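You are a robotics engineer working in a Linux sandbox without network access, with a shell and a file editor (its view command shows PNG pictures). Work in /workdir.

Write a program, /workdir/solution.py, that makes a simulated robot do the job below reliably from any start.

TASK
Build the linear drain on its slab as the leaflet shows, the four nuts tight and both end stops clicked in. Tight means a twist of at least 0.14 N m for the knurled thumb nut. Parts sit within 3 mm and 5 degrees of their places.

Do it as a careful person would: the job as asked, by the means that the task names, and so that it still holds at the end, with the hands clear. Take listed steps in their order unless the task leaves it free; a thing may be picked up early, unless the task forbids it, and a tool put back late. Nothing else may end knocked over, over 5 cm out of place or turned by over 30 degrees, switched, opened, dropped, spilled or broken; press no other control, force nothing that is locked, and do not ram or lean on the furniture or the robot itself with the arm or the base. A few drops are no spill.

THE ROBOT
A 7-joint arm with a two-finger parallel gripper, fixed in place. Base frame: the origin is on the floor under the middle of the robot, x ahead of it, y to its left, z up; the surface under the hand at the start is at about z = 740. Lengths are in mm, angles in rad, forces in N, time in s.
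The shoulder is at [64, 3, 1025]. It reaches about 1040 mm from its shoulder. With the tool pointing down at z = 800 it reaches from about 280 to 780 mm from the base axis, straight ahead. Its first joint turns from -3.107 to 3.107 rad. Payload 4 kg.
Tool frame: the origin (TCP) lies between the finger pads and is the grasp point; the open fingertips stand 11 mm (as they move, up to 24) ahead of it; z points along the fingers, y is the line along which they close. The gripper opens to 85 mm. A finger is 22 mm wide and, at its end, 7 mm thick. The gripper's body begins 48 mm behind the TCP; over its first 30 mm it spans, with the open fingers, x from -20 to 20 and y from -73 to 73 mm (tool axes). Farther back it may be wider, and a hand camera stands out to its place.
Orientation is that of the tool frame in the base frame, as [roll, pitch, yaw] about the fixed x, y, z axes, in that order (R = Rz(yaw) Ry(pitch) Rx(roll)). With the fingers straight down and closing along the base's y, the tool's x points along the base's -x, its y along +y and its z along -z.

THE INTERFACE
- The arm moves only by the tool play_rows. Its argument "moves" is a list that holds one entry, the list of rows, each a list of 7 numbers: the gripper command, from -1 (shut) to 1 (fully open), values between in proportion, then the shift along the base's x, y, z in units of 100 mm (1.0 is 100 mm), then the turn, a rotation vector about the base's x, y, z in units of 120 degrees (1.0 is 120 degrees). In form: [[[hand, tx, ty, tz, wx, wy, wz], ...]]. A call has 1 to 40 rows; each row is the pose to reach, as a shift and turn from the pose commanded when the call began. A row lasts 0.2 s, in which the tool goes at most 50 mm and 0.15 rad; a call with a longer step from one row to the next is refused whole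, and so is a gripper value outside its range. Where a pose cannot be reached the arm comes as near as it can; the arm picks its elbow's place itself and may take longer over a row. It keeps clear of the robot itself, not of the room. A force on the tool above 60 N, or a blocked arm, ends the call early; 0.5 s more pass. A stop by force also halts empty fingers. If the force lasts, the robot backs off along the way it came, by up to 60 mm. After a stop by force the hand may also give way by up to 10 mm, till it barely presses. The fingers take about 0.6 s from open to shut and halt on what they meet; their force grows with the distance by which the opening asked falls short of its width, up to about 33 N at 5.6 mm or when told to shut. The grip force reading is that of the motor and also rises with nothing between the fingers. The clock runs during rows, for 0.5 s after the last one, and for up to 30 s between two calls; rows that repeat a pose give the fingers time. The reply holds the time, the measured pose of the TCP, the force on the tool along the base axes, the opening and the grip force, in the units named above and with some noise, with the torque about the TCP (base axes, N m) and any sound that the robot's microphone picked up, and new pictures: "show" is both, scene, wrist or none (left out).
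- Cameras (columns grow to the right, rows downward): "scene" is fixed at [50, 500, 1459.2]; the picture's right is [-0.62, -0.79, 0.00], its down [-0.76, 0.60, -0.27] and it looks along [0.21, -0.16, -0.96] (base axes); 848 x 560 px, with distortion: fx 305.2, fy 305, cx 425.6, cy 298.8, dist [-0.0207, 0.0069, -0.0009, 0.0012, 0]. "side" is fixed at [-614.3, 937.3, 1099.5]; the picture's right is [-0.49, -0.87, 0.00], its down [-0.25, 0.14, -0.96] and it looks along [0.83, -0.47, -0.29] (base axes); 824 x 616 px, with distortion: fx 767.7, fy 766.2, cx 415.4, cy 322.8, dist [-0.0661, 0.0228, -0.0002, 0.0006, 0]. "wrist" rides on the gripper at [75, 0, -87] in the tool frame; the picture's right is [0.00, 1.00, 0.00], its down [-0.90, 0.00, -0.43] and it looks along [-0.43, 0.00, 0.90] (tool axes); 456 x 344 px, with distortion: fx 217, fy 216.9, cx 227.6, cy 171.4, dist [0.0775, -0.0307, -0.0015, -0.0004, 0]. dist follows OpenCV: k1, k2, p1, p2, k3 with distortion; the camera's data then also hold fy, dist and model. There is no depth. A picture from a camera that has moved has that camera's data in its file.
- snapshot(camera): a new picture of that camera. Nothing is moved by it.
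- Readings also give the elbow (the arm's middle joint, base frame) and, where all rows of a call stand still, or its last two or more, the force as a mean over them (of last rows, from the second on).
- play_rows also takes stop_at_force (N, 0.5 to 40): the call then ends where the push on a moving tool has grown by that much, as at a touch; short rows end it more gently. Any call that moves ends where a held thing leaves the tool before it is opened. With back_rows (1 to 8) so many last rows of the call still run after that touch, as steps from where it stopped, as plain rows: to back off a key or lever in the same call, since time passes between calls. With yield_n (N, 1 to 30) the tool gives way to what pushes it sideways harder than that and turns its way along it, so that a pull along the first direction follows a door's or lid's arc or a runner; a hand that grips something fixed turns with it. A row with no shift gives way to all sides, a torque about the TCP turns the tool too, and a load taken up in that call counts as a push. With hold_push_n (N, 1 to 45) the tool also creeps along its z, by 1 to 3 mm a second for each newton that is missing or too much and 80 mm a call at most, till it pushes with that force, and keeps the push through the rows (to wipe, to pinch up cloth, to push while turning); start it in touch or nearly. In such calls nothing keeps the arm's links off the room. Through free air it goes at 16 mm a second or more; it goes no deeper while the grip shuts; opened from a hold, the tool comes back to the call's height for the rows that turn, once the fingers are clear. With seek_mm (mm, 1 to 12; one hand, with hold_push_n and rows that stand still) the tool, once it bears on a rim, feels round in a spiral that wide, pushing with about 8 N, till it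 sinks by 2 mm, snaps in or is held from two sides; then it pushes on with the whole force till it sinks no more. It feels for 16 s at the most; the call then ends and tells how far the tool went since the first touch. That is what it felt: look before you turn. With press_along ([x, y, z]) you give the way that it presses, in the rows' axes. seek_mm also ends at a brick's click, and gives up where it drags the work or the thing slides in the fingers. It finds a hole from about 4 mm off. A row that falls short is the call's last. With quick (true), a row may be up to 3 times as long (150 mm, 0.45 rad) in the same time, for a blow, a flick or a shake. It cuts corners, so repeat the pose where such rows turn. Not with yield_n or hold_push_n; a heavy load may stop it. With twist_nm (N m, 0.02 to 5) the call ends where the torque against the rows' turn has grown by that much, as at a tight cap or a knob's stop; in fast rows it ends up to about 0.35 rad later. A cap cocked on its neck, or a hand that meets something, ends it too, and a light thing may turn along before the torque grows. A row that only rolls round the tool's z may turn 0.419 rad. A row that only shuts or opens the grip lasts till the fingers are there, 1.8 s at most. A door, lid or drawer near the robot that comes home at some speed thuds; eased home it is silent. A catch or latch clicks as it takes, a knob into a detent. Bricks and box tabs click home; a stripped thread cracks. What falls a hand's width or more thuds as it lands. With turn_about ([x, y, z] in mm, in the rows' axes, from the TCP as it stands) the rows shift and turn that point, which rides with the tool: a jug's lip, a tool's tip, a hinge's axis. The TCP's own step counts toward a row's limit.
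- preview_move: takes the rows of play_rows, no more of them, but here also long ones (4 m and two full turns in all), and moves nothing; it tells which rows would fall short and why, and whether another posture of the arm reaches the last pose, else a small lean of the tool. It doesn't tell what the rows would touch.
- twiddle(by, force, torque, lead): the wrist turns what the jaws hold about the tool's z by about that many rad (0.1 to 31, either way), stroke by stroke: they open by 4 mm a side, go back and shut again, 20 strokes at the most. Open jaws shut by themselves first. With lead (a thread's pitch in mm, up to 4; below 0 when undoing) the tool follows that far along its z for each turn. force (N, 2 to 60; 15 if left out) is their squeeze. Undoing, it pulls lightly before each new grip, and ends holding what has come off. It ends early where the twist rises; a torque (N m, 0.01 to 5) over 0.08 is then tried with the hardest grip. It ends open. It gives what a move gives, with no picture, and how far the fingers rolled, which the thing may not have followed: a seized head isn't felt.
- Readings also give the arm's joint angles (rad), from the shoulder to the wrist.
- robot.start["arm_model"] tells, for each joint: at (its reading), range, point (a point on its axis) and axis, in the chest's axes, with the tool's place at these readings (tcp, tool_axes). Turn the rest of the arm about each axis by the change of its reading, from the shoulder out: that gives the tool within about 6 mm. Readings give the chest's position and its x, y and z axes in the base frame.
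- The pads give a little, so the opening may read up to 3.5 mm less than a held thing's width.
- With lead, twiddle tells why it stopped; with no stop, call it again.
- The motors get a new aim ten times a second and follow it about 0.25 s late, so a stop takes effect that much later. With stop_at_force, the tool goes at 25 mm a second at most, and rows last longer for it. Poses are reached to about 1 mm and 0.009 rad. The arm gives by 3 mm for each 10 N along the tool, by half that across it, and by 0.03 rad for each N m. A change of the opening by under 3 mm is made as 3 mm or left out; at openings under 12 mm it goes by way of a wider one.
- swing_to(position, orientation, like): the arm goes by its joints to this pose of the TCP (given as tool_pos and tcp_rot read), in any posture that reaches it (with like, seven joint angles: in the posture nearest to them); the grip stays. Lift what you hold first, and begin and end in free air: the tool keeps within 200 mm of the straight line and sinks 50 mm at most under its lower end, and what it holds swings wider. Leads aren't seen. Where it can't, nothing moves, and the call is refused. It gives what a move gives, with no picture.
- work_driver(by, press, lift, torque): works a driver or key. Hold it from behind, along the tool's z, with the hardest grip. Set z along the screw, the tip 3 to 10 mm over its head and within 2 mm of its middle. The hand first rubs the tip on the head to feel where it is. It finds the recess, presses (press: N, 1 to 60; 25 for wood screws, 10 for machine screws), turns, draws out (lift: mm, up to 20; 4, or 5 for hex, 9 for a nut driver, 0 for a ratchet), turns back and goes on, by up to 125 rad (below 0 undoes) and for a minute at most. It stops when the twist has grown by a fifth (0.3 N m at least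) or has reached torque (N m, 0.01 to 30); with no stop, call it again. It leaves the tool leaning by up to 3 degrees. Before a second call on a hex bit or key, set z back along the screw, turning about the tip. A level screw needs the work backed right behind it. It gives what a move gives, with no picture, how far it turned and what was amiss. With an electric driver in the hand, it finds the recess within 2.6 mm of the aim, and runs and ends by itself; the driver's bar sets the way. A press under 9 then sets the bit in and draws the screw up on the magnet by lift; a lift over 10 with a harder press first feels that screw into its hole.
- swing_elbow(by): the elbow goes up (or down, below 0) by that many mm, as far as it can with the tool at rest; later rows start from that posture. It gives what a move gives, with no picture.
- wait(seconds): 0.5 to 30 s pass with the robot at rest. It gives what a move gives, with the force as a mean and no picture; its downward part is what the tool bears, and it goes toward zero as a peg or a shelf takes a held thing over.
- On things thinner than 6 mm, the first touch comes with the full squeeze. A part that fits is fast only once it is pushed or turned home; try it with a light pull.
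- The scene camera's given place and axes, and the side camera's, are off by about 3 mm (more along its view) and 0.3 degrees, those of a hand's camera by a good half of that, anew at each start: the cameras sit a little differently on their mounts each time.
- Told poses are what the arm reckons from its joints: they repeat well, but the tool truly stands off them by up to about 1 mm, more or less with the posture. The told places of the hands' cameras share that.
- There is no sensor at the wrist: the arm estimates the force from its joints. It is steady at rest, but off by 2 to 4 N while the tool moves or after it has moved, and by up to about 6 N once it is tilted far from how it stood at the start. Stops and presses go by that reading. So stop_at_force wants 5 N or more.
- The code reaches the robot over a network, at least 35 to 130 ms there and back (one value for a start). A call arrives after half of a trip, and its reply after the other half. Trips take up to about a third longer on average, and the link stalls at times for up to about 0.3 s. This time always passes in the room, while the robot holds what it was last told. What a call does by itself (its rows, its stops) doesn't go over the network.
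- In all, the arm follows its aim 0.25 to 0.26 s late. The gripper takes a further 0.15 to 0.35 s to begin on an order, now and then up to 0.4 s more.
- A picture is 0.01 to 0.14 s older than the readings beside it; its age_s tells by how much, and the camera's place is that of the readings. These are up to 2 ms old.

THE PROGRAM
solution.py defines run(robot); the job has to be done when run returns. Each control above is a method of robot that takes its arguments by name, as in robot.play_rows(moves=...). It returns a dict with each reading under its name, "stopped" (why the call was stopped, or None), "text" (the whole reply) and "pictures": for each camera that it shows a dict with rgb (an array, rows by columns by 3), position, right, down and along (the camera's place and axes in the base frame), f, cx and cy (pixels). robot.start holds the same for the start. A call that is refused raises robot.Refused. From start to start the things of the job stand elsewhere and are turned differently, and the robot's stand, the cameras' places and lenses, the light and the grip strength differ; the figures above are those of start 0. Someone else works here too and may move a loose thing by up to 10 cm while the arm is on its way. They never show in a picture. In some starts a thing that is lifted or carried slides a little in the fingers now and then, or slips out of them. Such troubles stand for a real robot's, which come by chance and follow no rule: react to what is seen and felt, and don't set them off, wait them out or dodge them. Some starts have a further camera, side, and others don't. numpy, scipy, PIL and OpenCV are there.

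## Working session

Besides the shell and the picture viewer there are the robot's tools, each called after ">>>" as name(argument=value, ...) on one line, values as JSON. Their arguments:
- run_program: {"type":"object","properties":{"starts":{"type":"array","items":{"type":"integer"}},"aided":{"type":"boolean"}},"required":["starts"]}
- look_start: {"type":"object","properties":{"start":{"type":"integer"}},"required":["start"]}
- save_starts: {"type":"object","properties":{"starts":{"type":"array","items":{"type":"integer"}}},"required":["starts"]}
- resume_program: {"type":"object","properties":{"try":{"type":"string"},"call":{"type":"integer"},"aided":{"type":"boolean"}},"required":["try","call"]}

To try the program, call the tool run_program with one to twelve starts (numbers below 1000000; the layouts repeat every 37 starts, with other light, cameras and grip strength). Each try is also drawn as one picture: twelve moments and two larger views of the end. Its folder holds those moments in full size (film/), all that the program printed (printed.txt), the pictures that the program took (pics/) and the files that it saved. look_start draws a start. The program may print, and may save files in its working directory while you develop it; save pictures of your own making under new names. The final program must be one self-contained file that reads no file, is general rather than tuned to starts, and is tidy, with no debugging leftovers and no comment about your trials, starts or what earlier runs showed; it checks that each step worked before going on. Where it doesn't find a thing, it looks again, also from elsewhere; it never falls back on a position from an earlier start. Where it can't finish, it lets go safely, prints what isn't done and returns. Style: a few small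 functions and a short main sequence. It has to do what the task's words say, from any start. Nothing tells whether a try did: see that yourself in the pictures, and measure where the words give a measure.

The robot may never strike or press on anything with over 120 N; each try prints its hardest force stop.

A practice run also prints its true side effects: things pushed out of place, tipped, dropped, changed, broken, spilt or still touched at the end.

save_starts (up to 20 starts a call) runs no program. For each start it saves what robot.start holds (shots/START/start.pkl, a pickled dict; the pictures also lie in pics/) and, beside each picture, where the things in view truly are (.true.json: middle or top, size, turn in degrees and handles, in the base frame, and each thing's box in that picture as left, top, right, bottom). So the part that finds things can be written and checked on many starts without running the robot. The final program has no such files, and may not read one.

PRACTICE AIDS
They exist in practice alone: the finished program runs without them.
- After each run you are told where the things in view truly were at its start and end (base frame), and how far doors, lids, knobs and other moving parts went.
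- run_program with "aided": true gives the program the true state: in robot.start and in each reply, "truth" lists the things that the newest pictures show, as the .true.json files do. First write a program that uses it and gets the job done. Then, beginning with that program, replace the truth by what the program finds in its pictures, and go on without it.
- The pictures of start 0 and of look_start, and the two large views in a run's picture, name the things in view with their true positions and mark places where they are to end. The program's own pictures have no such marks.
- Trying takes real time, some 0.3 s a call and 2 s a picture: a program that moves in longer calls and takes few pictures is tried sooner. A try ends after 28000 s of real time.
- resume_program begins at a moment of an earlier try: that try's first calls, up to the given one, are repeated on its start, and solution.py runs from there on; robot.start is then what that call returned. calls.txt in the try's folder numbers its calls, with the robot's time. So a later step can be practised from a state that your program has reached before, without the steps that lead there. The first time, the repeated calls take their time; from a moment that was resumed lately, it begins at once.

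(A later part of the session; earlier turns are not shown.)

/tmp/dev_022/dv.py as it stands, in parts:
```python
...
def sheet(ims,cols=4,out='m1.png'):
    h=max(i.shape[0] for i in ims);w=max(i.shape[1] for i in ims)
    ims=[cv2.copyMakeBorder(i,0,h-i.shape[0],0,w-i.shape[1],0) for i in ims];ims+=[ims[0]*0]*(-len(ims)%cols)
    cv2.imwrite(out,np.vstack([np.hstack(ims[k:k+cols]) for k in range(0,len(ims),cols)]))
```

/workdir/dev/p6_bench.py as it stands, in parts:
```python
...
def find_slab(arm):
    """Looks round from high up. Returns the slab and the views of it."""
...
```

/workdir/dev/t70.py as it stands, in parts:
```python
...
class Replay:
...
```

>>> run_program(starts=[172,169,175,176,177,178,179,180,181,182,183,184])

```text
start 172: the program ran to its end; ended at 1898 s after 540 calls; force stops 0; side effects: none; picture: runs/036_start172/film.png
truly, at the start (base frame, mm): outlet seal middle [499.0, 283.0, 763.0], turned -46.0 degrees; height sleeve middle [486.0, 108.0, 768.0], turned 89.0 degrees; height sleeve middle [665.0, 153.0, 748.0], turned -108.0 degrees; height sleeve middle [561.0, 126.0, 768.0], turned -22.0 degrees; height sleeve middle [383.0, 221.0, 768.0], turned 79.0 degrees; drain channel middle [99.0, 735.0, 779.0], turned 45.0 degrees; support bridge middle [621.0, 257.0, 766.0], turned -46.0 degrees; support bridge middle [535.0, 248.0, 766.0], turned 130.0 degrees; odour trap middle [443.0, 149.0, 765.0], turned 43.0 degrees; hair sieve middle [602.0, 188.0, 767.0], turned -47.0 degrees; tile carrier middle [152.0, 607.0, 756.0], turned -129.0 degrees; stone strip middle [607.0, 387.0, 758.0], turned 44.0 degrees; stone strip middle [659.0, 333.0, 758.0], turned 44.0 degrees; stone strip middle [711.0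, 279.0, 758.0], turned 44.0 degrees; knurled thumb nut middle [446.0, 244.0, 766.0], turned -46.0 degrees; knurled thumb nut middle [505.0, 200.0, 763.0], turned 93.0 degrees
truly, at the end (base frame, mm): outlet seal middle [361.0, 488.0, 779.0], turned -22.0 degrees; height sleeve middle [341.0, 588.0, 776.0], turned 125.0 degrees; height sleeve middle [261.0, 508.0, 776.0], turned 136.0 degrees; height sleeve middle [380.0, 387.0, 776.0], turned 1.0 degrees; height sleeve middle [460.0, 468.0, 776.0], turned 89.0 degrees; drain channel middle [361.0, 487.0, 795.0], turned 135.0 degrees; support bridge middle [312.0, 537.0, 809.0], turned -45.0 degrees; support bridge middle [410.0, 437.0, 809.0], turned 135.0 degrees; odour trap middle [360.0, 487.0, 790.0], turned 62.0 degrees; hair sieve middle [359.0, 487.0, 803.0], turned -11.0 degrees; tile carrier middle [360.0, 489.0, 823.0], turned -46.0 degrees; stone strip middle [418.0, 430.0, 829.0], turned 134.0 degrees; stone strip middle [304.0, 546.0, 829.0], turned 135.0 degrees; stone strip middle [360.0, 489.0, 829.0], turned 135.0 degrees; knurled thumb nut middle [461.0, 468.0, 809.0], turned -51.0 degrees; knurled thumb nut middle [341.0, 588.0, 809.0], turned -53.0 degrees
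The drain is built.

start 169: the program ran to its end; ended at 1996 s after 588 calls; force stops 0; side effects: none; picture: runs/036_start169/film.png
truly, at the start (base frame, mm): outlet seal middle [506.0, 286.0, 763.0], turned -45.0 degrees; height sleeve middle [419.0, 213.0, 768.0], turned -45.0 degrees; height sleeve middle [459.0, 173.0, 768.0], turned -45.0 degrees; height sleeve middle [499.0, 134.0, 768.0], turned -45.0 degrees; height sleeve middle [482.0, 85.0, 748.0], turned 130.0 degrees; drain channel middle [99.0, 712.0, 779.0], turned 45.0 degrees; support bridge middle [628.0, 263.0, 766.0], turned -45.0 degrees; support bridge middle [668.0, 223.0, 766.0], turned -45.0 degrees; odour trap middle [559.0, 233.0, 765.0], turned -45.0 degrees; hair sieve middle [619.0, 151.0, 767.0], turned -151.0 degrees; tile carrier middle [184.0, 628.0, 756.0], turned 45.0 degrees; stone strip middle [612.0, 392.0, 758.0], turned 45.0 degrees; stone strip middle [665.0, 339.0, 758.0], turned 45.0 degrees; stone strip middle [718.0, 286.0, 758.0], turned 45.0 degrees; knurled thumb nut middle [426.0, 297.0, 754.0], turned 136.0 degrees; knurled thumb nut middle [493.0, 207.0, 766.0], turned -45.0 degrees
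truly, at the end (base frame, mm): outlet seal middle [361.0, 487.0, 779.0], turned -18.0 degrees; height sleeve middle [460.0, 467.0, 776.0], turned -26.0 degrees; height sleeve middle [380.0, 387.0, 776.0], turned -15.0 degrees; height sleeve middle [340.0, 588.0, 776.0], turned -2.0 degrees; height sleeve middle [260.0, 507.0, 776.0], turned 166.0 degrees; drain channel middle [361.0, 487.0, 795.0], turned 135.0 degrees; support bridge middle [310.0, 536.0, 809.0], turned -45.0 degrees; support bridge middle [410.0, 438.0, 809.0], turned -45.0 degrees; odour trap middle [360.0, 487.0, 790.0], turned -1.0 degrees; hair sieve middle [360.0, 486.0, 803.0], turned -111.0 degrees; tile carrier middle [360.0, 488.0, 823.0], turned 135.0 degrees; stone strip middle [419.0, 430.0, 829.0], turned 136.0 degrees; stone strip middle [303.0, 545.0, 829.0], turned 135.0 degrees; stone strip middle [360.0, 487.0, 829.0], turned 135.0 degrees; knurled thumb nut middle [260.0, 507.0, 809.0], turned 129.0 degrees; knurled thumb nut middle [380.0, 387.0, 809.0], turned -46.0 degrees
Trying again, as the trap is not in the fingers.
Trying again, as the strip is not in the fingers.
The drain is built.

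start 175: the program ran to its end; ended at 2087 s after 597 calls; force stops 0; side effects: none; picture: runs/036_start175/film.png
truly, at the start (base frame, mm): outlet seal middle [541.0, 322.0, 763.0], turned -45.0 degrees; height sleeve middle [570.0, 420.0, 756.0], turned 0.0 degrees; height sleeve middle [691.0, 189.0, 756.0], turned 81.0 degrees; height sleeve middle [548.0, 134.0, 768.0], turned -26.0 degrees; height sleeve middle [613.0, 112.0, 756.0], turned 143.0 degrees; drain channel middle [134.0, 771.0, 779.0], turned 45.0 degrees; support bridge middle [762.0, 238.0, 748.0], turned -154.0 degrees; support bridge middle [664.0, 296.0, 766.0], turned -151.0 degrees; odour trap middle [594.0, 269.0, 765.0], turned -45.0 degrees; hair sieve middle [647.0, 216.0, 767.0], turned -45.0 degrees; tile carrier middle [189.0, 633.0, 756.0], turned -141.0 degrees; stone strip middle [647.0, 428.0, 758.0], turned 45.0 degrees; stone strip middle [700.0, 375.0, 758.0], turned 45.0 degrees; stone strip middle [753.0, 322.0, 758.0], turned 45.0 degrees; knurled thumb nut middle [489.0, 282.0, 766.0], turned -45.0 degrees; knurled thumb nut middle [528.0, 243.0, 766.0], turned -45.0 degrees
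truly, at the end (base frame, mm): outlet seal middle [396.0, 523.0, 779.0], turned -28.0 degrees; height sleeve middle [296.0, 543.0, 776.0], turned 63.0 degrees; height sleeve middle [375.0, 623.0, 776.0], turned 133.0 degrees; height sleeve middle [496.0, 504.0, 776.0], turned -2.0 degrees; height sleeve middle [416.0, 423.0, 776.0], turned 152.0 degrees; drain channel middle [396.0, 524.0, 795.0], turned 135.0 degrees; support bridge middle [346.0, 573.0, 809.0], turned 136.0 degrees; support bridge middle [445.0, 475.0, 809.0], turned -45.0 degrees; odour trap middle [395.0, 524.0, 790.0], turned -157.0 degrees; hair sieve middle [394.0, 523.0, 803.0], turned -5.0 degrees; tile carrier middle [395.0, 525.0, 823.0], turned -44.0 degrees; stone strip middle [454.0, 467.0, 829.0], turned 136.0 degrees; stone strip middle [337.0, 581.0, 829.0], turned 136.0 degrees; stone strip middle [395.0, 525.0, 829.0], turned 136.0 degrees; knurled thumb nut middle [496.0, 503.0, 809.0], turned -55.0 degrees; knurled thumb nut middle [416.0, 423.0, 809.0], turned -53.0 degrees
Trying again, as the arm did not get there with the nut.
Trying again, as the trap has moved.
Trying again, as the trap has moved.
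The drain is built.

start 176: the program ran to its end; ended at 1963 s after 562 calls; force stops 0; side effects: none; picture: runs/036_start176/film.png
truly, at the start (base frame, mm): outlet seal middle [436.0, 300.0, 763.0], turned -111.0 degrees; height sleeve middle [326.0, 156.0, 748.0], turned 139.0 degrees; height sleeve middle [558.0, 210.0, 768.0], turned 163.0 degrees; height sleeve middle [572.0, 257.0, 768.0], turned -141.0 degrees; height sleeve middle [560.0, 100.0, 748.0], turned -131.0 degrees; drain channel middle [28.0, 735.0, 779.0], turned 45.0 degrees; support bridge middle [303.0, 236.0, 748.0], turned -14.0 degrees; support bridge middle [606.0, 155.0, 748.0], turned -158.0 degrees; odour trap middle [451.0, 83.0, 765.0], turned 55.0 degrees; hair sieve middle [491.0, 219.0, 767.0], turned -114.0 degrees; tile carrier middle [113.0, 651.0, 756.0], turned 45.0 degrees; stone strip middle [541.0, 392.0, 758.0], turned 45.0 degrees; stone strip middle [594.0, 339.0, 758.0], turned 45.0 degrees; stone strip middle [647.0, 286.0, 758.0], turned 45.0 degrees; knurled thumb nut middle [364.0, 270.0, 763.0], turned 143.0 degrees; knurled thumb nut middle [422.0, 207.0, 766.0], turned -45.0 degrees
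truly, at the end (base frame, mm): outlet seal middle [291.0, 488.0, 779.0], turned -93.0 degrees; height sleeve middle [271.0, 588.0, 776.0], turned -61.0 degrees; height sleeve middle [310.0, 386.0, 776.0], turned -164.0 degrees; height sleeve middle [391.0, 467.0, 776.0], turned -108.0 degrees; height sleeve middle [191.0, 508.0, 776.0], turned 44.0 degrees; drain channel middle [291.0, 489.0, 795.0], turned 135.0 degrees; support bridge middle [340.0, 439.0, 809.0], turned 135.0 degrees; support bridge middle [242.0, 538.0, 809.0], turned 135.0 degrees; odour trap middle [291.0, 489.0, 790.0], turned 91.0 degrees; hair sieve middle [291.0, 488.0, 803.0], turned -83.0 degrees; tile carrier middle [292.0, 489.0, 823.0], turned 135.0 degrees; stone strip middle [350.0, 430.0, 829.0], turned 135.0 degrees; stone strip middle [234.0, 548.0, 829.0], turned 135.0 degrees; stone strip middle [292.0, 487.0, 829.0], turned 135.0 degrees; knurled thumb nut middle [191.0, 508.0, 809.0], turned -53.0 degrees; knurled thumb nut middle [391.0, 467.0, 809.0], turned -34.0 degrees
Trying again, as the strip has moved.
The drain is built.

start 177: the program ran to its end; ended at 1992 s after 579 calls; force stops 0; side effects: none; picture: runs/036_start177/film.png
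truly, at the start (base frame, mm): outlet seal middle [541.0, 251.0, 763.0], turned -45.0 degrees; height sleeve middle [388.0, 203.0, 748.0], turned 73.0 degrees; height sleeve middle [693.0, 181.0, 768.0], turned -62.0 degrees; height sleeve middle [534.0, 98.0, 768.0], turned -45.0 degrees; height sleeve middle [578.0, 30.0, 768.0], turned 49.0 degrees; drain channel middle [172.0, 693.0, 776.0], turned 48.0 degrees; support bridge middle [667.0, 244.0, 766.0], turned 42.0 degrees; support bridge middle [827.0, 241.0, 748.0], turned 90.0 degrees; odour trap middle [594.0, 198.0, 765.0], turned -45.0 degrees; hair sieve middle [695.0, 92.0, 757.0], turned -148.0 degrees; tile carrier middle [238.0, 593.0, 756.0], turned 45.0 degrees; stone strip middle [647.0, 357.0, 758.0], turned 45.0 degrees; stone strip middle [700.0, 304.0, 758.0], turned 45.0 degrees; stone strip middle [753.0, 251.0, 758.0], turned 45.0 degrees; knurled thumb nut middle [489.0, 211.0, 766.0], turned -45.0 degrees; knurled thumb nut middle [528.0, 172.0, 766.0], turned -45.0 degrees
truly, at the end (base frame, mm): outlet seal middle [396.0, 453.0, 779.0], turned -17.0 degrees; height sleeve middle [297.0, 472.0, 776.0], turned -165.0 degrees; height sleeve middle [496.0, 432.0, 776.0], turned -28.0 degrees; height sleeve middle [377.0, 552.0, 776.0], turned -14.0 degrees; height sleeve middle [417.0, 352.0, 776.0], turned 81.0 degrees; drain channel middle [396.0, 453.0, 795.0], turned 135.0 degrees; support bridge middle [445.0, 404.0, 809.0], turned 135.0 degrees; support bridge middle [346.0, 503.0, 809.0], turned 135.0 degrees; odour trap middle [396.0, 453.0, 790.0], turned -22.0 degrees; hair sieve middle [396.0, 453.0, 803.0], turned 33.0 degrees; tile carrier middle [396.0, 454.0,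 823.0], turned 135.0 degrees; stone strip middle [398.0, 453.0, 829.0], turned 135.0 degrees; stone strip middle [341.0, 510.0, 829.0], turned 135.0 degrees; stone strip middle [454.0, 395.0, 829.0], turned 135.0 degrees; knurled thumb nut middle [416.0, 352.0, 809.0], turned -50.0 degrees; knurled thumb nut middle [497.0, 433.0, 809.0], turned -45.0 degrees
The drain is built.

start 178: the program ran to its end; ended at 1982 s after 535 calls; force stops 0; side effects: none; picture: runs/036_start178/film.png
truly, at the start (base frame, mm): outlet seal middle [435.0, 286.0, 763.0], turned -45.0 degrees; height sleeve middle [329.0, 160.0, 748.0], turned -41.0 degrees; height sleeve middle [461.0, 33.0, 748.0], turned 54.0 degrees; height sleeve middle [525.0, 200.0, 768.0], turned -154.0 degrees; height sleeve middle [390.0, 185.0, 768.0], turned 33.0 degrees; drain channel middle [17.0, 718.0, 779.0], turned 45.0 degrees; support bridge middle [557.0, 263.0, 766.0], turned -45.0 degrees; support bridge middle [597.0, 223.0, 766.0], turned -45.0 degrees; odour trap middle [488.0, 233.0, 765.0], turned -45.0 degrees; hair sieve middle [564.0, 166.0, 767.0], turned 63.0 degrees; tile carrier middle [102.0, 634.0, 756.0], turned 45.0 degrees; stone strip middle [541.0, 392.0, 758.0], turned 45.0 degrees; stone strip middle [594.0, 339.0, 758.0], turned 45.0 degrees; stone strip middle [688.0, 274.0, 758.0], turned 136.0 degrees; knurled thumb nut middle [383.0, 247.0, 766.0], turned -45.0 degrees; knurled thumb nut middle [422.0, 207.0, 766.0], turned -45.0 degrees
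truly, at the end (base frame, mm): outlet seal middle [290.0, 487.0, 779.0], turned -13.0 degrees; height sleeve middle [271.0, 588.0, 776.0], turned 30.0 degrees; height sleeve middle [190.0, 508.0, 776.0], turned 164.0 degrees; height sleeve middle [390.0, 468.0, 776.0], turned -87.0 degrees; height sleeve middle [310.0, 387.0, 776.0], turned 103.0 degrees; drain channel middle [290.0, 487.0, 795.0], turned 135.0 degrees; support bridge middle [241.0, 537.0, 809.0], turned -46.0 degrees; support bridge middle [339.0, 437.0, 809.0], turned -46.0 degrees; odour trap middle [290.0, 486.0, 790.0], turned -25.0 degrees; hair sieve middle [291.0, 485.0, 803.0], turned 101.0 degrees; tile carrier middle [291.0, 486.0, 823.0], turned 134.0 degrees; stone strip middle [234.0, 545.0, 829.0], turned 135.0 degrees; stone strip middle [290.0, 486.0, 829.0], turned 134.0 degrees; stone strip middle [348.0, 427.0, 829.0], turned -46.0 degrees; knurled thumb nut middle [190.0, 508.0, 809.0], turned -35.0 degrees; knurled thumb nut middle [309.0, 387.0, 809.0], turned -45.0 degrees
The drain is built.

start 179: the program ran to its end; ended at 2007 s after 600 calls; force stops 0; side effects: none; picture: runs/036_start179/film.png
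truly, at the start (base frame, mm): outlet seal middle [541.0, 251.0, 763.0], turned -45.0 degrees; height sleeve middle [429.0, 189.0, 768.0], turned -113.0 degrees; height sleeve middle [703.0, 132.0, 756.0], turned -153.0 degrees; height sleeve middle [598.0, 25.0, 756.0], turned -148.0 degrees; height sleeve middle [777.0, 175.0, 748.0], turned -126.0 degrees; drain channel middle [154.0, 704.0, 779.0], turned 44.0 degrees; support bridge middle [663.0, 228.0, 766.0], turned -45.0 degrees; support bridge middle [472.0, 126.0, 760.0], turned -164.0 degrees; odour trap middle [594.0, 198.0, 765.0], turned -45.0 degrees; hair sieve middle [647.0, 145.0, 767.0], turned -45.0 degrees; tile carrier middle [279.0, 665.0, 756.0], turned 39.0 degrees; stone strip middle [647.0, 357.0, 758.0], turned 45.0 degrees; stone strip middle [700.0, 304.0, 758.0], turned 45.0 degrees; stone strip middle [753.0, 251.0, 758.0], turned 45.0 degrees; knurled thumb nut middle [469.0, 233.0, 763.0], turned 98.0 degrees; knurled thumb nut middle [528.0, 172.0, 766.0], turned -45.0 degrees
truly, at the end (base frame, mm): outlet seal middle [396.0, 453.0, 779.0], turned -17.0 degrees; height sleeve middle [496.0, 432.0, 776.0], turned -102.0 degrees; height sleeve middle [416.0, 352.0, 776.0], turned -123.0 degrees; height sleeve middle [376.0, 553.0, 776.0], turned -101.0 degrees; height sleeve middle [296.0, 472.0, 776.0], turned -164.0 degrees; drain channel middle [396.0, 453.0, 795.0], turned 135.0 degrees; support bridge middle [446.0, 404.0, 809.0], turned -45.0 degrees; support bridge middle [347.0, 502.0, 809.0], turned -45.0 degrees; odour trap middle [396.0, 453.0, 790.0], turned -19.0 degrees; hair sieve middle [396.0, 452.0, 803.0], turned -11.0 degrees; tile carrier middle [397.0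, 453.0, 823.0], turned 135.0 degrees; stone strip middle [398.0, 453.0, 829.0], turned 135.0 degrees; stone strip middle [455.0, 395.0, 829.0], turned 135.0 degrees; stone strip middle [339.0, 512.0, 829.0], turned 135.0 degrees; knurled thumb nut middle [295.0, 472.0, 809.0], turned -48.0 degrees; knurled thumb nut middle [496.0, 433.0, 809.0], turned -27.0 degrees
Trying again, as the nut has moved.
Trying again, as the end stop is not in the fingers.
Trying again, as the strip is not in the fingers.
The drain is built.

start 180: the program ran to its end; ended at 1905 s after 531 calls; force stops 0; side effects: none; picture: runs/036_start180/film.png
truly, at the start (base frame, mm): outlet seal middle [271.0, 175.0, 759.0], turned -25.0 degrees; height sleeve middle [600.0, 158.0, 748.0], turned 44.0 degrees; height sleeve middle [361.0, 274.0, 768.0], turned -160.0 degrees; height sleeve middle [353.0, 97.0, 768.0], turned 172.0 degrees; height sleeve middle [524.0, 149.0, 768.0], turned 141.0 degrees; drain channel middle [10.0, 704.0, 779.0], turned 42.0 degrees; support bridge middle [434.0, 84.0, 766.0], turned 118.0 degrees; support bridge middle [550.0, 189.0, 766.0], turned -44.0 degrees; odour trap middle [393.0, 231.0, 765.0], turned 30.0 degrees; hair sieve middle [474.0, 135.0, 767.0], turned 50.0 degrees; tile carrier middle [91.0, 616.0, 756.0], turned 42.0 degrees; stone strip middle [490.0, 357.0, 758.0], turned 46.0 degrees; stone strip middle [544.0, 305.0, 758.0], turned 46.0 degrees; stone strip middle [599.0, 253.0, 758.0], turned 46.0 degrees; knurled thumb nut middle [335.0, 208.0, 766.0], turned -44.0 degrees; knurled thumb nut middle [376.0, 169.0, 766.0], turned -44.0 degrees
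truly, at the end (base frame, mm): outlet seal middle [256.0, 452.0, 779.0], turned 2.0 degrees; height sleeve middle [156.0, 472.0, 776.0], turned -13.0 degrees; height sleeve middle [276.0, 352.0, 776.0], turned 169.0 degrees; height sleeve middle [236.0, 552.0, 776.0], turned -141.0 degrees; height sleeve middle [356.0, 432.0, 776.0], turned 166.0 degrees; drain channel middle [255.0, 453.0, 795.0], turned 135.0 degrees; support bridge middle [305.0, 403.0, 809.0], turned 135.0 degrees; support bridge middle [205.0, 501.0, 809.0], turned -45.0 degrees; odour trap middle [255.0, 452.0, 790.0], turned 40.0 degrees; hair sieve middle [255.0, 451.0, 803.0], turned 95.0 degrees; tile carrier middle [255.0, 453.0, 823.0], turned 135.0 degrees; stone strip middle [256.0, 452.0, 829.0], turned 135.0 degrees; stone strip middle [197.0, 510.0, 829.0], turned 135.0 degrees; stone strip middle [313.0, 395.0, 829.0], turned 135.0 degrees; knurled thumb nut middle [236.0, 552.0, 809.0], turned -43.0 degrees; knurled thumb nut middle [356.0, 432.0, 809.0], turned -29.0 degrees
The drain is built.

start 181: the program ran to its end; ended at 1864 s after 528 calls; force stops 0; side effects: none; picture: runs/036_start181/film.png
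truly, at the start (base frame, mm): outlet seal middle [448.0, 333.0, 763.0], turned 26.0 degrees; height sleeve middle [334.0, 225.0, 748.0], turned -123.0 degrees; height sleeve middle [400.0, 206.0, 768.0], turned 54.0 degrees; height sleeve middle [469.0, 93.0, 748.0], turned -30.0 degrees; height sleeve middle [512.0, 137.0, 768.0], turned -56.0 degrees; drain channel middle [63.0, 758.0, 779.0], turned 44.0 degrees; support bridge middle [593.0, 298.0, 766.0], turned -45.0 degrees; support bridge middle [640.0, 243.0, 766.0], turned 113.0 degrees; odour trap middle [523.0, 269.0, 765.0], turned -45.0 degrees; hair sieve middle [590.0, 185.0, 767.0], turned 84.0 degrees; tile carrier middle [147.0, 671.0, 756.0], turned 44.0 degrees; stone strip middle [576.0, 428.0, 758.0], turned 45.0 degrees; stone strip middle [629.0, 375.0, 758.0], turned 45.0 degrees; stone strip middle [682.0, 322.0, 758.0], turned 45.0 degrees; knurled thumb nut middle [418.0, 282.0, 766.0], turned -45.0 degrees; knurled thumb nut middle [457.0, 243.0, 766.0], turned -45.0 degrees
truly, at the end (base frame, mm): outlet seal middle [324.0, 522.0, 779.0], turned 43.0 degrees; height sleeve middle [306.0, 623.0, 776.0], turned 166.0 degrees; height sleeve middle [345.0, 423.0, 776.0], turned 81.0 degrees; height sleeve middle [225.0, 543.0, 776.0], turned 118.0 degrees; height sleeve middle [425.0, 503.0, 776.0], turned -16.0 degrees; drain channel middle [325.0, 522.0, 795.0], turned 135.0 degrees; support bridge middle [276.0, 572.0, 809.0], turned -45.0 degrees; support bridge middle [374.0, 473.0, 809.0], turned 135.0 degrees; odour trap middle [325.0, 522.0, 790.0], turned -64.0 degrees; hair sieve middle [325.0, 521.0, 803.0], turned 124.0 degrees; tile carrier middle [325.0, 523.0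, 823.0], turned 135.0 degrees; stone strip middle [326.0, 522.0, 829.0], turned 135.0 degrees; stone strip middle [268.0, 580.0, 829.0], turned 135.0 degrees; stone strip middle [383.0, 464.0, 829.0], turned 135.0 degrees; knurled thumb nut middle [305.0, 623.0, 809.0], turned -34.0 degrees; knurled thumb nut middle [425.0, 503.0, 809.0], turned -34.0 degrees
The drain is built.

start 182: the program ran to its end; ended at 2031 s after 598 calls; force stops 0; side effects: none; picture: runs/036_start182/film.png
truly, at the start (base frame, mm): outlet seal middle [306.0, 291.0, 758.0], turned -158.0 degrees; height sleeve middle [394.0, 162.0, 748.0], turned -30.0 degrees; height sleeve middle [332.0, 337.0, 748.0], turned 47.0 degrees; height sleeve middle [470.0, 132.0, 768.0], turned 67.0 degrees; height sleeve middle [558.0, 180.0, 748.0], turned -145.0 degrees; drain channel middle [52.0, 809.0, 779.0], turned 46.0 degrees; support bridge middle [547.0, 313.0, 766.0], turned 60.0 degrees; support bridge middle [597.0, 294.0, 766.0], turned -45.0 degrees; odour trap middle [488.0, 304.0, 765.0], turned -45.0 degrees; hair sieve middle [507.0, 223.0, 767.0], turned -25.0 degrees; tile carrier middle [139.0, 726.0, 756.0], turned 46.0 degrees; stone strip middle [541.0, 463.0, 758.0], turned 45.0 degrees; stone strip middle [594.0, 410.0, 758.0], turned 45.0 degrees; stone strip middle [647.0, 357.0, 758.0], turned 45.0 degrees; knurled thumb nut middle [383.0, 317.0, 766.0], turned -45.0 degrees; knurled thumb nut middle [422.0, 278.0, 766.0], turned -45.0 degrees
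truly, at the end (base frame, mm): outlet seal middle [290.0, 559.0, 779.0], turned -103.0 degrees; height sleeve middle [309.0, 459.0, 776.0], turned 104.0 degrees; height sleeve middle [189.0, 579.0, 776.0], turned 155.0 degrees; height sleeve middle [389.0, 539.0, 776.0], turned 104.0 degrees; height sleeve middle [270.0, 659.0, 776.0], turned -13.0 degrees; drain channel middle [290.0, 560.0, 795.0], turned 135.0 degrees; support bridge middle [240.0, 610.0, 809.0], turned 135.0 degrees; support bridge middle [339.0, 511.0, 809.0], turned -45.0 degrees; odour trap middle [290.0, 560.0, 790.0], turned -41.0 degrees; hair sieve middle [290.0, 559.0, 803.0], turned 10.0 degrees; tile carrier middle [290.0, 561.0, 823.0], turned 135.0 degrees; stone strip middle [232.0, 619.0, 829.0], turned 135.0 degrees; stone strip middle [290.0, 561.0, 829.0], turned 135.0 degrees; stone strip middle [347.0, 503.0, 829.0], turned 135.0 degrees; knurled thumb nut middle [310.0, 458.0, 809.0], turned -54.0 degrees; knurled thumb nut middle [390.0, 539.0, 809.0], turned -54.0 degrees
Trying again, as the bridge is not in the fingers.
The drain is built.

start 183: the program ran to its end; ended at 2024 s after 623 calls; force stops 0; side effects: none; picture: runs/036_start183/film.png
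truly, at the start (base frame, mm): outlet seal middle [400.0, 251.0, 763.0], turned -45.0 degrees; height sleeve middle [410.0, 61.0, 768.0], turned 179.0 degrees; height sleeve middle [298.0, 178.0, 768.0], turned 14.0 degrees; height sleeve middle [387.0, 113.0, 768.0], turned -47.0 degrees; height sleeve middle [463.0, 4.0, 748.0], turned -149.0 degrees; drain channel middle [19.0, 708.0, 779.0], turned 46.0 degrees; support bridge middle [522.0, 228.0, 766.0], turned -45.0 degrees; support bridge middle [561.0, 188.0, 766.0], turned -45.0 degrees; odour trap middle [455.0, 187.0, 765.0], turned -138.0 degrees; hair sieve middle [559.0, 94.0, 757.0], turned 38.0 degrees; tile carrier middle [105.0, 625.0, 756.0], turned 46.0 degrees; stone strip middle [506.0, 357.0, 758.0], turned 45.0 degrees; stone strip middle [559.0, 304.0, 758.0], turned 45.0 degrees; stone strip middle [612.0, 251.0, 758.0], turned 45.0 degrees; knurled thumb nut middle [347.0, 211.0, 766.0], turned -45.0 degrees; knurled thumb nut middle [387.0, 172.0, 766.0], turned -45.0 degrees
truly, at the end (base frame, mm): outlet seal middle [255.0, 452.0, 779.0], turned -5.0 degrees; height sleeve middle [354.0, 432.0, 776.0], turned -139.0 degrees; height sleeve middle [235.0, 552.0, 776.0], turned 55.0 degrees; height sleeve middle [275.0, 352.0, 776.0], turned -9.0 degrees; height sleeve middle [155.0, 472.0, 776.0], turned 72.0 degrees; drain channel middle [255.0, 451.0, 795.0], turned 135.0 degrees; support bridge middle [305.0, 402.0, 809.0], turned -44.0 degrees; support bridge middle [205.0, 500.0, 809.0], turned -44.0 degrees; odour trap middle [255.0, 451.0, 790.0], turned -113.0 degrees; hair sieve middle [255.0, 450.0, 803.0], turned 174.0 degrees; tile carrier middle [255.0, 451.0,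 823.0], turned 136.0 degrees; stone strip middle [197.0, 507.0, 829.0], turned 136.0 degrees; stone strip middle [255.0, 451.0, 829.0], turned 136.0 degrees; stone strip middle [313.0, 394.0, 829.0], turned 136.0 degrees; knurled thumb nut middle [275.0, 352.0, 809.0], turned -59.0 degrees; knurled thumb nut middle [235.0, 553.0, 809.0], turned -17.0 degrees
Trying again, as the strip is not in the fingers.
Trying again, as the strip is not in the fingers.
The drain is built.

start 184: the program ran to its end; ended at 1984 s after 573 calls; force stops 0; side effects: none; picture: runs/036_start184/film.png
truly, at the start (base frame, mm): outlet seal middle [400.0, 322.0, 763.0], turned -45.0 degrees; height sleeve middle [611.0, 234.0, 748.0], turned 46.0 degrees; height sleeve middle [260.0, 261.0, 748.0], turned 60.0 degrees; height sleeve middle [533.0, 293.0, 768.0], turned -97.0 degrees; height sleeve middle [482.0, 149.0, 768.0], turned 45.0 degrees; drain channel middle [-7.0, 771.0, 779.0], turned 45.0 degrees; support bridge middle [308.0, 218.0, 760.0], turned -16.0 degrees; support bridge middle [561.0, 259.0, 766.0], turned -45.0 degrees; odour trap middle [453.0, 269.0, 765.0], turned -45.0 degrees; hair sieve middle [517.0, 190.0, 767.0], turned -174.0 degrees; tile carrier middle [78.0, 686.0, 756.0], turned 45.0 degrees; stone strip middle [506.0, 428.0, 758.0], turned 45.0 degrees; stone strip middle [559.0, 375.0, 758.0], turned 45.0 degrees; stone strip middle [612.0, 322.0, 758.0], turned 45.0 degrees; knurled thumb nut middle [320.0, 329.0, 754.0], turned 162.0 degrees; knurled thumb nut middle [387.0, 243.0, 766.0], turned -45.0 degrees
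truly, at the end (base frame, mm): outlet seal middle [254.0, 524.0, 779.0], turned -19.0 degrees; height sleeve middle [155.0, 544.0, 776.0], turned -101.0 degrees; height sleeve middle [235.0, 623.0, 776.0], turned -29.0 degrees; height sleeve middle [355.0, 503.0, 776.0], turned -74.0 degrees; height sleeve middle [275.0, 424.0, 776.0], turned 82.0 degrees; drain channel middle [255.0, 524.0, 795.0], turned 135.0 degrees; support bridge middle [206.0, 573.0, 809.0], turned -45.0 degrees; support bridge middle [304.0, 474.0, 809.0], turned -45.0 degrees; odour trap middle [255.0, 524.0, 790.0], turned -33.0 degrees; hair sieve middle [255.0, 524.0, 803.0], turned -128.0 degrees; tile carrier middle [255.0, 525.0, 823.0], turned 135.0 degrees; stone strip middle [199.0, 581.0, 829.0], turned 135.0 degrees; stone strip middle [313.0, 467.0, 829.0], turned 135.0 degrees; stone strip middle [256.0, 524.0, 829.0], turned 135.0 degrees; knurled thumb nut middle [154.0, 543.0, 809.0], turned 84.0 degrees; knurled thumb nut middle [355.0, 503.0, 809.0], turned 1.0 degrees
The drain is built.
```

```bash
cd /workdir/dev; cat > t76.py <<'E'
import numpy as np
# seal | sleeves | channel | bridges | trap | sieve | carrier | strips
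R={172:[(361,488),[(341,588),(261,508),(380,387),(460,468)],(361,487,135),[(312,537,-45),(410,437,135)],(360,487),(359,487),(360,489,-46),[(418,430,134),(304,546,135),(360,489,135)]],
169:[(361,487),[(460,467),(380,387),(340,588),(260,507)],(361,487,135),[(310,536,-45),(410,438,-45)],(360,487),(360,486),(360,488,135),[(419,430,136),(303,545,135),(360,487,135)]],
175:[(396,523),[(296,543),(375,623),(496,504),(416,423)],(396,524,135),[(346,573,136),(445,475,-45)],(395,524),(394,523),(395,525,-44),[(454,467,136),(337,581,136),(395,525,136)]],
176:[(291,488),[(271,588),(310,386),(391,467),(191,508)],(291,489,135),[(340,439,135),(242,538,135)],(291,489),(291,488),(292,489,135),[(350,430,135),(234,548,135),(292,487,135)]],
177:[(396,453),[(297,472),(496,432),(377,552),(417,352)],(396,453,135),[(445,404,135),(346,503,135)],(396,453),(396,453),(396,454,135),[(398,453,135),(341,510,135),(454,395,135)]],
178:[(290,487),[(271,588),(190,508),(390,468),(310,387)],(290,487,135),[(241,537,-46),(339,437,-46)],(290,486),(291,485),(291,486,134),[(234,545,135),(290,486,134),(348,427,-46)]],
179:[(396,453),[(496,432),(416,352),(376,553),(296,472)],(396,453,135),[(446,404,-45),(347,502,-45)],(396,453),(396,452),(397,453,135),[(398,453,135),(455,395,135),(339,512,135)]],
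180:[(256,452),[(156,472),(276,352),(236,552),(356,432)],(255,453,135),[(305,403,135),(205,501,-45)],(255,452),(255,451),(255,453,135),[(256,452,135),(197,510,135),(313,395,135)]],
181:[(324,522),[(306,623),(345,423),(225,543),(425,503)],(325,522,135),[(276,572,-45),(374,473,135)],(325,522),(325,521),(325,523,135),[(326,522,135),(268,580,135),(383,464,135)]],
182:[(290,559),[(309,459),(189,579),(389,539),(270,659)],(290,560,135),[(240,610,135),(339,511,-45)],(290,560),(290,559),(290,561,135),[(232,619,135),(290,561,135),(347,503,135)]],
183:[(255,452),[(354,432),(235,552),(275,352),(155,472)],(255,451,135),[(305,402,-44),(205,500,-44)],(255,451),(255,450),(255,451,136),[(197,507,136),(255,451,136),(313,394,136)]],
184:[(254,524),[(155,544),(235,623),(355,503),(275,424)],(255,524,135),[(206,573,-45),(304,474,-45)],(255,524),(255,524),(255,525,135),[(199,581,135),(313,467,135),(256,524,135)]]}
A=np.array([[1,-1],[1,1]])/2**.5
for s,(seal,sl,ch,br,tr,si,ca,st) in R.items():
    c=np.mean(sl,0);L=lambda p:A@(np.array(p[:2])-c)
    def dev(p,pitch,o=np.zeros(2)):
        q=L(p)-o;return q-[pitch*round(q[0]/pitch),0] if pitch else q
    slab={'seal':dev(seal,0),'chan':dev(ch,0),'trap':dev(tr,0),'sieve':dev(si,0),'carr':dev(ca,0),**{f'br{i}':dev(p,70) for i,p in enumerate(br)},**{f'st{i}':dev(p,81.5) for i,p in enumerate(st)}}
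    host={'seal':dev(seal,0),'chan':dev(ch,0),'trap':dev(tr,0,L(ch)),'sieve':dev(si,0,L(tr)),'carr':dev(ca,0,L(ch)),**{f'br{i}':dev(p,70,L(ch)) for i,p in enumerate(br)},**{f'st{i}':dev(p,81.5,L(ca)) for i,p in enumerate(st)}}
    top=lambda D:' '.join(f'{k} {np.linalg.norm(v):.1f}({v[0]:+.1f},{v[1]:+.1f})' for k,v in sorted(D.items(),key=lambda e:-np.linalg.norm(e[1]))[:2])
    print(s,'| from slab:',top(slab),'| from host:',top(host),'| chan',slab['chan'].round(1),'carr-chan',host['carr'].round(1))
E
python3 t76.py; grep -n "def carrier_shape" -A12 p2_shapes.py; grep -n "def channel_shape" -A16 p2_shapes.py
python3 - <<'E'
import cv2,glob
from dv import sheet
ims=[]
for s in (172,169,175,176,177,178,179,180,181,182,183,184):
    f=cv2.imread(sorted(glob.glob(f'/workdir/runs/036_start{s}/pics/*_wrist.png'))[-1])[0:260,10:446]
    im=cv2.resize(f,None,fx=1.15,fy=1.15,interpolation=cv2.INTER_CUBIC);cv2.putText(im,str(s),(5,25),0,.8,(0,255,255),2);ims.append(im)
sheet(ims,3)
E
```

```text
172 | from slab: sieve 1.7(-0.5,-1.6) carr 1.3(-1.2,+0.5) | from host: carr 2.2(-2.1,+0.7) st1 1.7(+1.6,+0.7) | chan [ 0.9 -0.2] carr-chan [-2.1  0.7]
169 | from slab: st0 1.4(+0.7,+1.2) sieve 1.2(+0.9,-0.9) | from host: br0 1.6(-0.7,-1.4) st0 1.4(+1.2,+0.7) | chan [0.9 0.5] carr-chan [-1.4  0. ]
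175 | from slab: carr 1.9(-1.8,+0.7) st2 1.9(-1.8,+0.7) | from host: st1 1.7(+0.9,-1.4) st0 1.4(+1.2,+0.7) | chan [-0.4  0.7] carr-chan [-1.4 -0. ]
176 | from slab: st1 3.2(-1.6,+2.8) carr 2.2(-0.4,+2.1) | from host: st2 2.0(+1.4,-1.4) chan 1.8(-1.1,+1.4) | chan [-1.1  1.4] carr-chan [0.7 0.7]
177 | from slab: carr 2.1(-1.9,+0.9) br1 2.0(-1.9,+0.2) | from host: st1 3.1(+3.0,+0.7) st0 2.2(+2.1,+0.7) | chan [-1.2  0.2] carr-chan [-0.7  0.7]
178 | from slab: st2 3.1(+2.3,-2.1) sieve 2.9(+2.5,-1.4) | from host: st2 1.5(+0.5,-1.4) st0 1.5(-0.5,+1.4) | chan [ 0.4 -0.7] carr-chan [1.4 0. ]
179 | from slab: st2 2.2(-1.1,+1.9) st0 2.1(+0.9,+1.9) | from host: st2 1.4(-1.2,+0.7) sieve 1.0(+0.7,-0.7) | chan [-0.5  0.5] carr-chan [0.7 0.7]
180 | from slab: br1 1.6(-0.7,-1.4) st1 1.4(-1.2,-0.7) | from host: br1 1.6(+0.7,-1.4) chan 1.4(-1.4,+0.0) | chan [-1.4  0. ] carr-chan [0. 0.]
181 | from slab: sieve 2.0(+1.2,-1.6) seal 1.6(-0.2,-1.6) | from host: seal 1.6(-0.2,-1.6) st2 1.4(+1.2,-0.7) | chan [ 0.5 -0.9] carr-chan [-0.7  0.7]
182 | from slab: st0 2.4(-1.4,+1.9) carr 2.1(-0.9,+1.9) | from host: chan 1.2(-0.2,+1.2) carr 1.0(-0.7,+0.7) | chan [-0.2  1.2] carr-chan [-0.7  0.7]
183 | from slab: st0 2.6(+1.8,-1.9) sieve 2.0(+1.6,-1.2) | from host: st0 1.7(+0.9,-1.4) chan 1.0(+0.9,-0.5) | chan [ 0.9 -0.5] carr-chan [0. 0.]
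184 | from slab: st0 1.6(+1.2,+1.1) carr 1.5(-1.1,+1.1) | from host: st0 2.3(+2.3,-0.0) st2 1.4(+1.4,+0.0) | chan [-0.4  0.4] carr-chan [-0.7  0.7]
27:def carrier_shape():
28-    def frame(low, high):
29-        return ([box((-125, 125), (21 * a, 23 * a), (low, high)) for a in SIDES]
30-                + [box((123 * a, 125 * a), (-21, 21), (low, high)) for a in SIDES])
31-    return Shape(frame(8.9, 9), frame(0, 8.9) + [box((-123, 123), (-21, 21), (0, 4.3))], 4, shiny=True)
32-
33-
34-def bridge_shape():
35-    return Shape([box((-8, 8), (-25.5, 25.5), (13.5, 23.5))]
36-                 + [box((-8, 8), (15 * a, 24.7 * a), (0, 13.5)) for a in SIDES]
37-                 + [box((-8, 8), (23.5 * a, 25.5 * a), (23.5, 27.5)) for a in SIDES])
38-
39-
19:def channel_shape():
20-    rims = [box((-140, 140), (26 * a, 29 * a), (46.9, 47)) for a in SIDES]
21-    lugs = [box((x - 12, x + 12), (28 * np.sign(y), 68 * np.sign(y)), (22.9, 23)) for x, y in STUDS]
22-    walls = [box((-140, 140), (26 * a, 29 * a), (20, 46.9)) for a in SIDES]
23-    return Shape(rims + lugs + [hole(17, 23)] + [hole(4, 23, at) for at in STUDS],
24-                 walls + [box((-140, 140), (-26, 26), (20, 23)), lathe([(0, 0), (20, 0), (20, 20)])], 4, shiny=True)
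25-
26-
27-def carrier_shape():
28-    def frame(low, high):
29-        return ([box((-125, 125), (21 * a, 23 * a), (low, high)) for a in SIDES]
30-                + [box((123 * a, 125 * a), (-21, 21), (low, high)) for a in SIDES])
31-    return Shape(frame(8.9, 9), frame(0, 8.9) + [box((-123, 123), (-21, 21), (0, 4.3))], 4, shiny=True)
32-
33-
34-def bridge_shape():
35-    return Shape([box((-8, 8), (-25.5, 25.5), (13.5, 23.5))]
```

View /workdir/dev/m1.png

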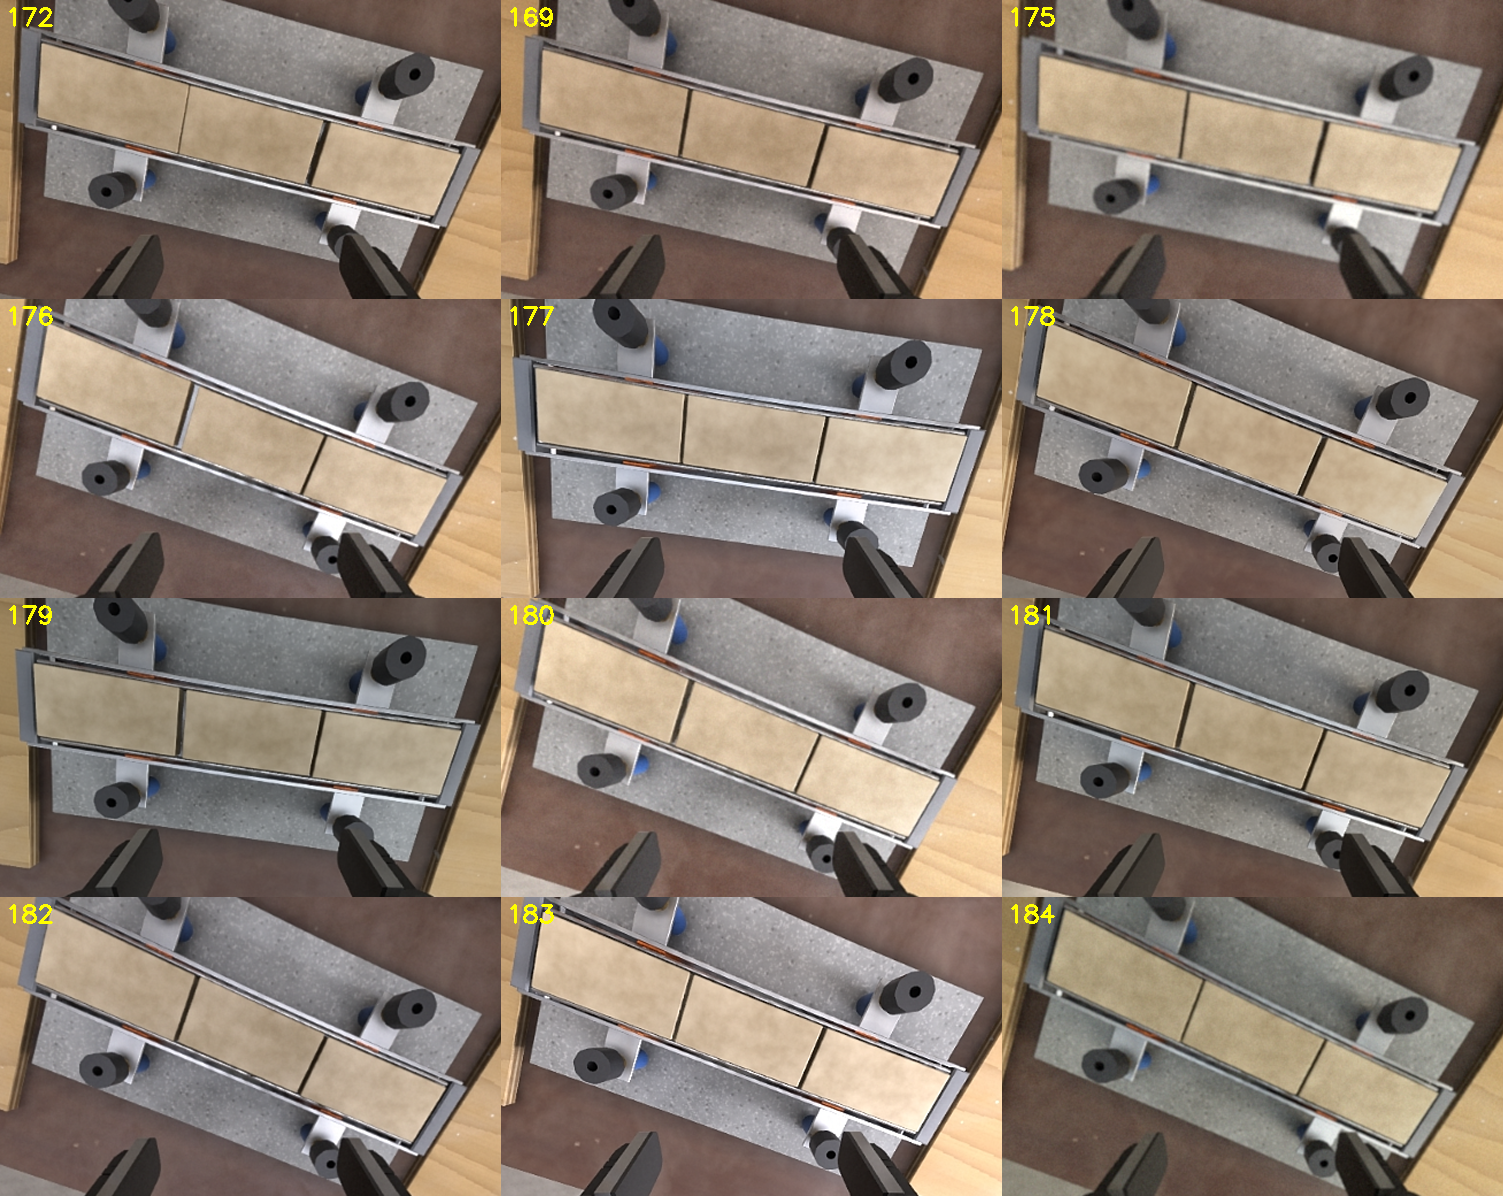

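```bash
cd /workdir/dev; cat > t77.py <<'E'
# calibrate from each try's pictures, then measure slab, channel, carrier and strips in its last pictures
from t70 import *
import io,contextlib
for s in sys.argv[1:]:
    a=Replay(f'036_start{s}')
    with contextlib.redirect_stdout(io.StringIO()) as o: slab,_=find_slab(a)
    pickle.dump((a.camera,slab.pose),open(f'cal{s}.pkl','wb'));print(s,slab,o.getvalue().count('differs'),flush=True)
E
time (python3 t77.py 172 169 175 176 177 178 & python3 t77.py 179 180 181 182 183 184; wait)
cat >> t76.py <<'E'
S=[];H=[]
for s,(seal,sl,ch,br,tr,si,ca,st) in R.items():
    c=np.mean(sl,0);L=lambda p:A@(np.array(p[:2])-c)
    for p in sorted(st,key=lambda p:L(p)[0]):
        k=round(L(p)[0]/81.5);S.append(L(p)-[81.5*k,0]);H.append(L(p)-L(ca)-[81.5*k,0])
S=np.array(S).reshape(-1,3,2);H=np.array(H).reshape(-1,3,2)
print('slab mean',S.mean(0).round(2).tolist(),'sd',S.std(0).round(2).tolist());print('host mean',H.mean(0).round(2).tolist(),'sd',H.std(0).round(2).tolist())
E
python3 t76.py | tail -2; grep -n "^def fit" -A42 p3_view.py; grep -n "def trial" -A16 p4_find.py
```

```text
179 <slab [396.1 452.6 759.9] z[-0.  0.  1.] x-45.4 s1.11> 0
172 <slab [359.3 487.2 759.4] z[-0.  0.  1.] x-44.9 s1.11> 0
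180 <slab [255.8 452.2 760.2] z[-0. -0.  1.] x-44.9 s1.08> 0
169 <slab [359.5 489.2 760. ] z[-0. -0.  1.] x-45.1 s1.10> 0
181 <slab [325.7 524.2 760.7] z[-0.  0.  1.] x-44.9 s1.09> 0
175 <slab [395.1 522.  759.4] z[0. 0. 1.] x-44.5 s1.06> 0
182 <slab [289.  559.4 760.8] z[-0. -0.  1.] x-45.0 s1.08> 0
176 <slab [290.  489.2 760.9] z[-0. -0.  1.] x-44.9 s1.10> 0
183 <slab [254.5 451.8 759.7] z[-0. -0.  1.] x-44.7 s1.11> 0
177 <slab [397.1 452.2 759.8] z[-0.  0.  1.] x-45.0 s1.11> 0
184 <slab [255.  523.4 759.8] z[-0. -0.  1.] x-45.1 s0.94> 0
178 <slab [290.5 487.5 760.3] z[-0.  0.  1.] x-45.4 s1.08> 0
slab mean [[0.05, 0.69], [0.16, 0.52], [0.22, 0.4]] sd [[1.15, 1.31], [0.94, 0.99], [0.96, 1.05]]
host mean [[0.6, 0.06], [0.71, -0.12], [0.76, -0.24]] sd [[1.27, 0.84], [0.82, 0.57], [0.53, 0.67]]
143:def fit(views, shape, start, slack, reach=4, blockers=(), axes=np.eye(3), calibrate=False):
144-    """Lays a shape's edges on those of the pictures. slack is the doubt in mm and degrees along and about the axes.
145-
146-    Returns the pose and the share of its edges that the pictures bear out, in all and in the worst direction."""
147-    spread = np.r_[slack[:3], np.radians(slack[3:]), np.array([3, 3, 3, 0.005, 0.005, 0.005]) * calibrate] + 1e-7
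148-    basis = np.kron(np.diag([1, 1, 0, 0]), axes) + np.kron(np.diag([0, 0, 1, 1]), np.eye(3))
149-    place, camera, state = start, views[0].camera, np.zeros(12)
150-    if calibrate:
151-        state[6:] = difference(camera.error, np.eye(4)) / spread[6:]
152-    for span in np.maximum(np.round(2 * reach * np.array([1, 1, 0.7, 0.5, 0.3, 0, 0])) / 2, 1.5):
153-        matches = [edge_matches(view, shape, place, span, blockers) for view in views]
154-        moves = np.concatenate([edge_slopes(view, *match[:2], place[:3, 3]) for view, match in zip(views, matches)])
155-        slopes = moves @ basis * spread
156-        offsets, strength, length = (np.concatenate([match[k] for match in matches]) for k in (2, 3, 4))
157-        step = np.zeros(12)
158-        for scale in (span, span / 2, span / 3, span / 3):
159-            weights = length * strength ** 2 / (1 + ((offsets - slopes @ step) / scale) ** 2) ** 2 / (4 * scale)
160-            step = np.linalg.solve((slopes.T * weights) @ slopes + np.eye(12), (slopes.T * weights) @ offsets - state)
161-        state += step
162-        change = basis @ (state * spread)
163-        place = nudged(start, change[:6])
164-        if calibrate:
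165-            camera.error = nudged(np.eye(4), change[6:])
166-    borne = length * strength * np.exp(-((offsets - slopes @ step) / 0.9) ** 2)
167-    facing = np.cos(np.arctan2(moves[:, 1:2], moves[:, :1]) - np.radians(range(0, 180, 15))) ** 2
168-    return place, borne.sum() / (length.sum() + 20), (borne @ facing / (length @ facing + 10)).min()
148:    def trial(self, place, slack, reaches=(4, 2), axes=np.eye(3)):
149-        """Fits a rough pose to the edges and scores it. The carrier may show no rim, like a plain plate."""
150-        views = [view for view, _ in self.near]
151-        for reach in reaches:
152-            place, borne, _ = fit(views, self.shape, place, slack, reach, self.known, axes)
153-        if self.kind == 'carrier':
154-            outline = fit(views, SHAPES['plate'], place, slack, 2, self.known, axes)[1]
155-            borne = max(borne, 0.85 * outline) * self.plainness(place) ** 2
156-        return Thing(self.kind, place, (borne * max(self.rate(place[None])[0], 0)) ** 0.5)
157-
158-    def plainness(self, place):
159-        """How free of edges the pictures are where the carrier's bare floor would be, from 0 to 1."""
160-        floor = apply(place, np.c_[grid(1, 14) * (8, 0.85), np.zeros(841)])
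161-        grain = np.concatenate([sample(view.grain, view.project(floor[view.sees(floor)])) for view, _ in self.near])
162-        return np.clip((0.24 - np.linalg.norm(grain, axis=1).sum() / (len(grain) + 1)) / 0.14, 0, 1)
163-
164-    def settle(self, place):
real	0m8.780s
user	0m15.867s
sys	0m0.320s
```

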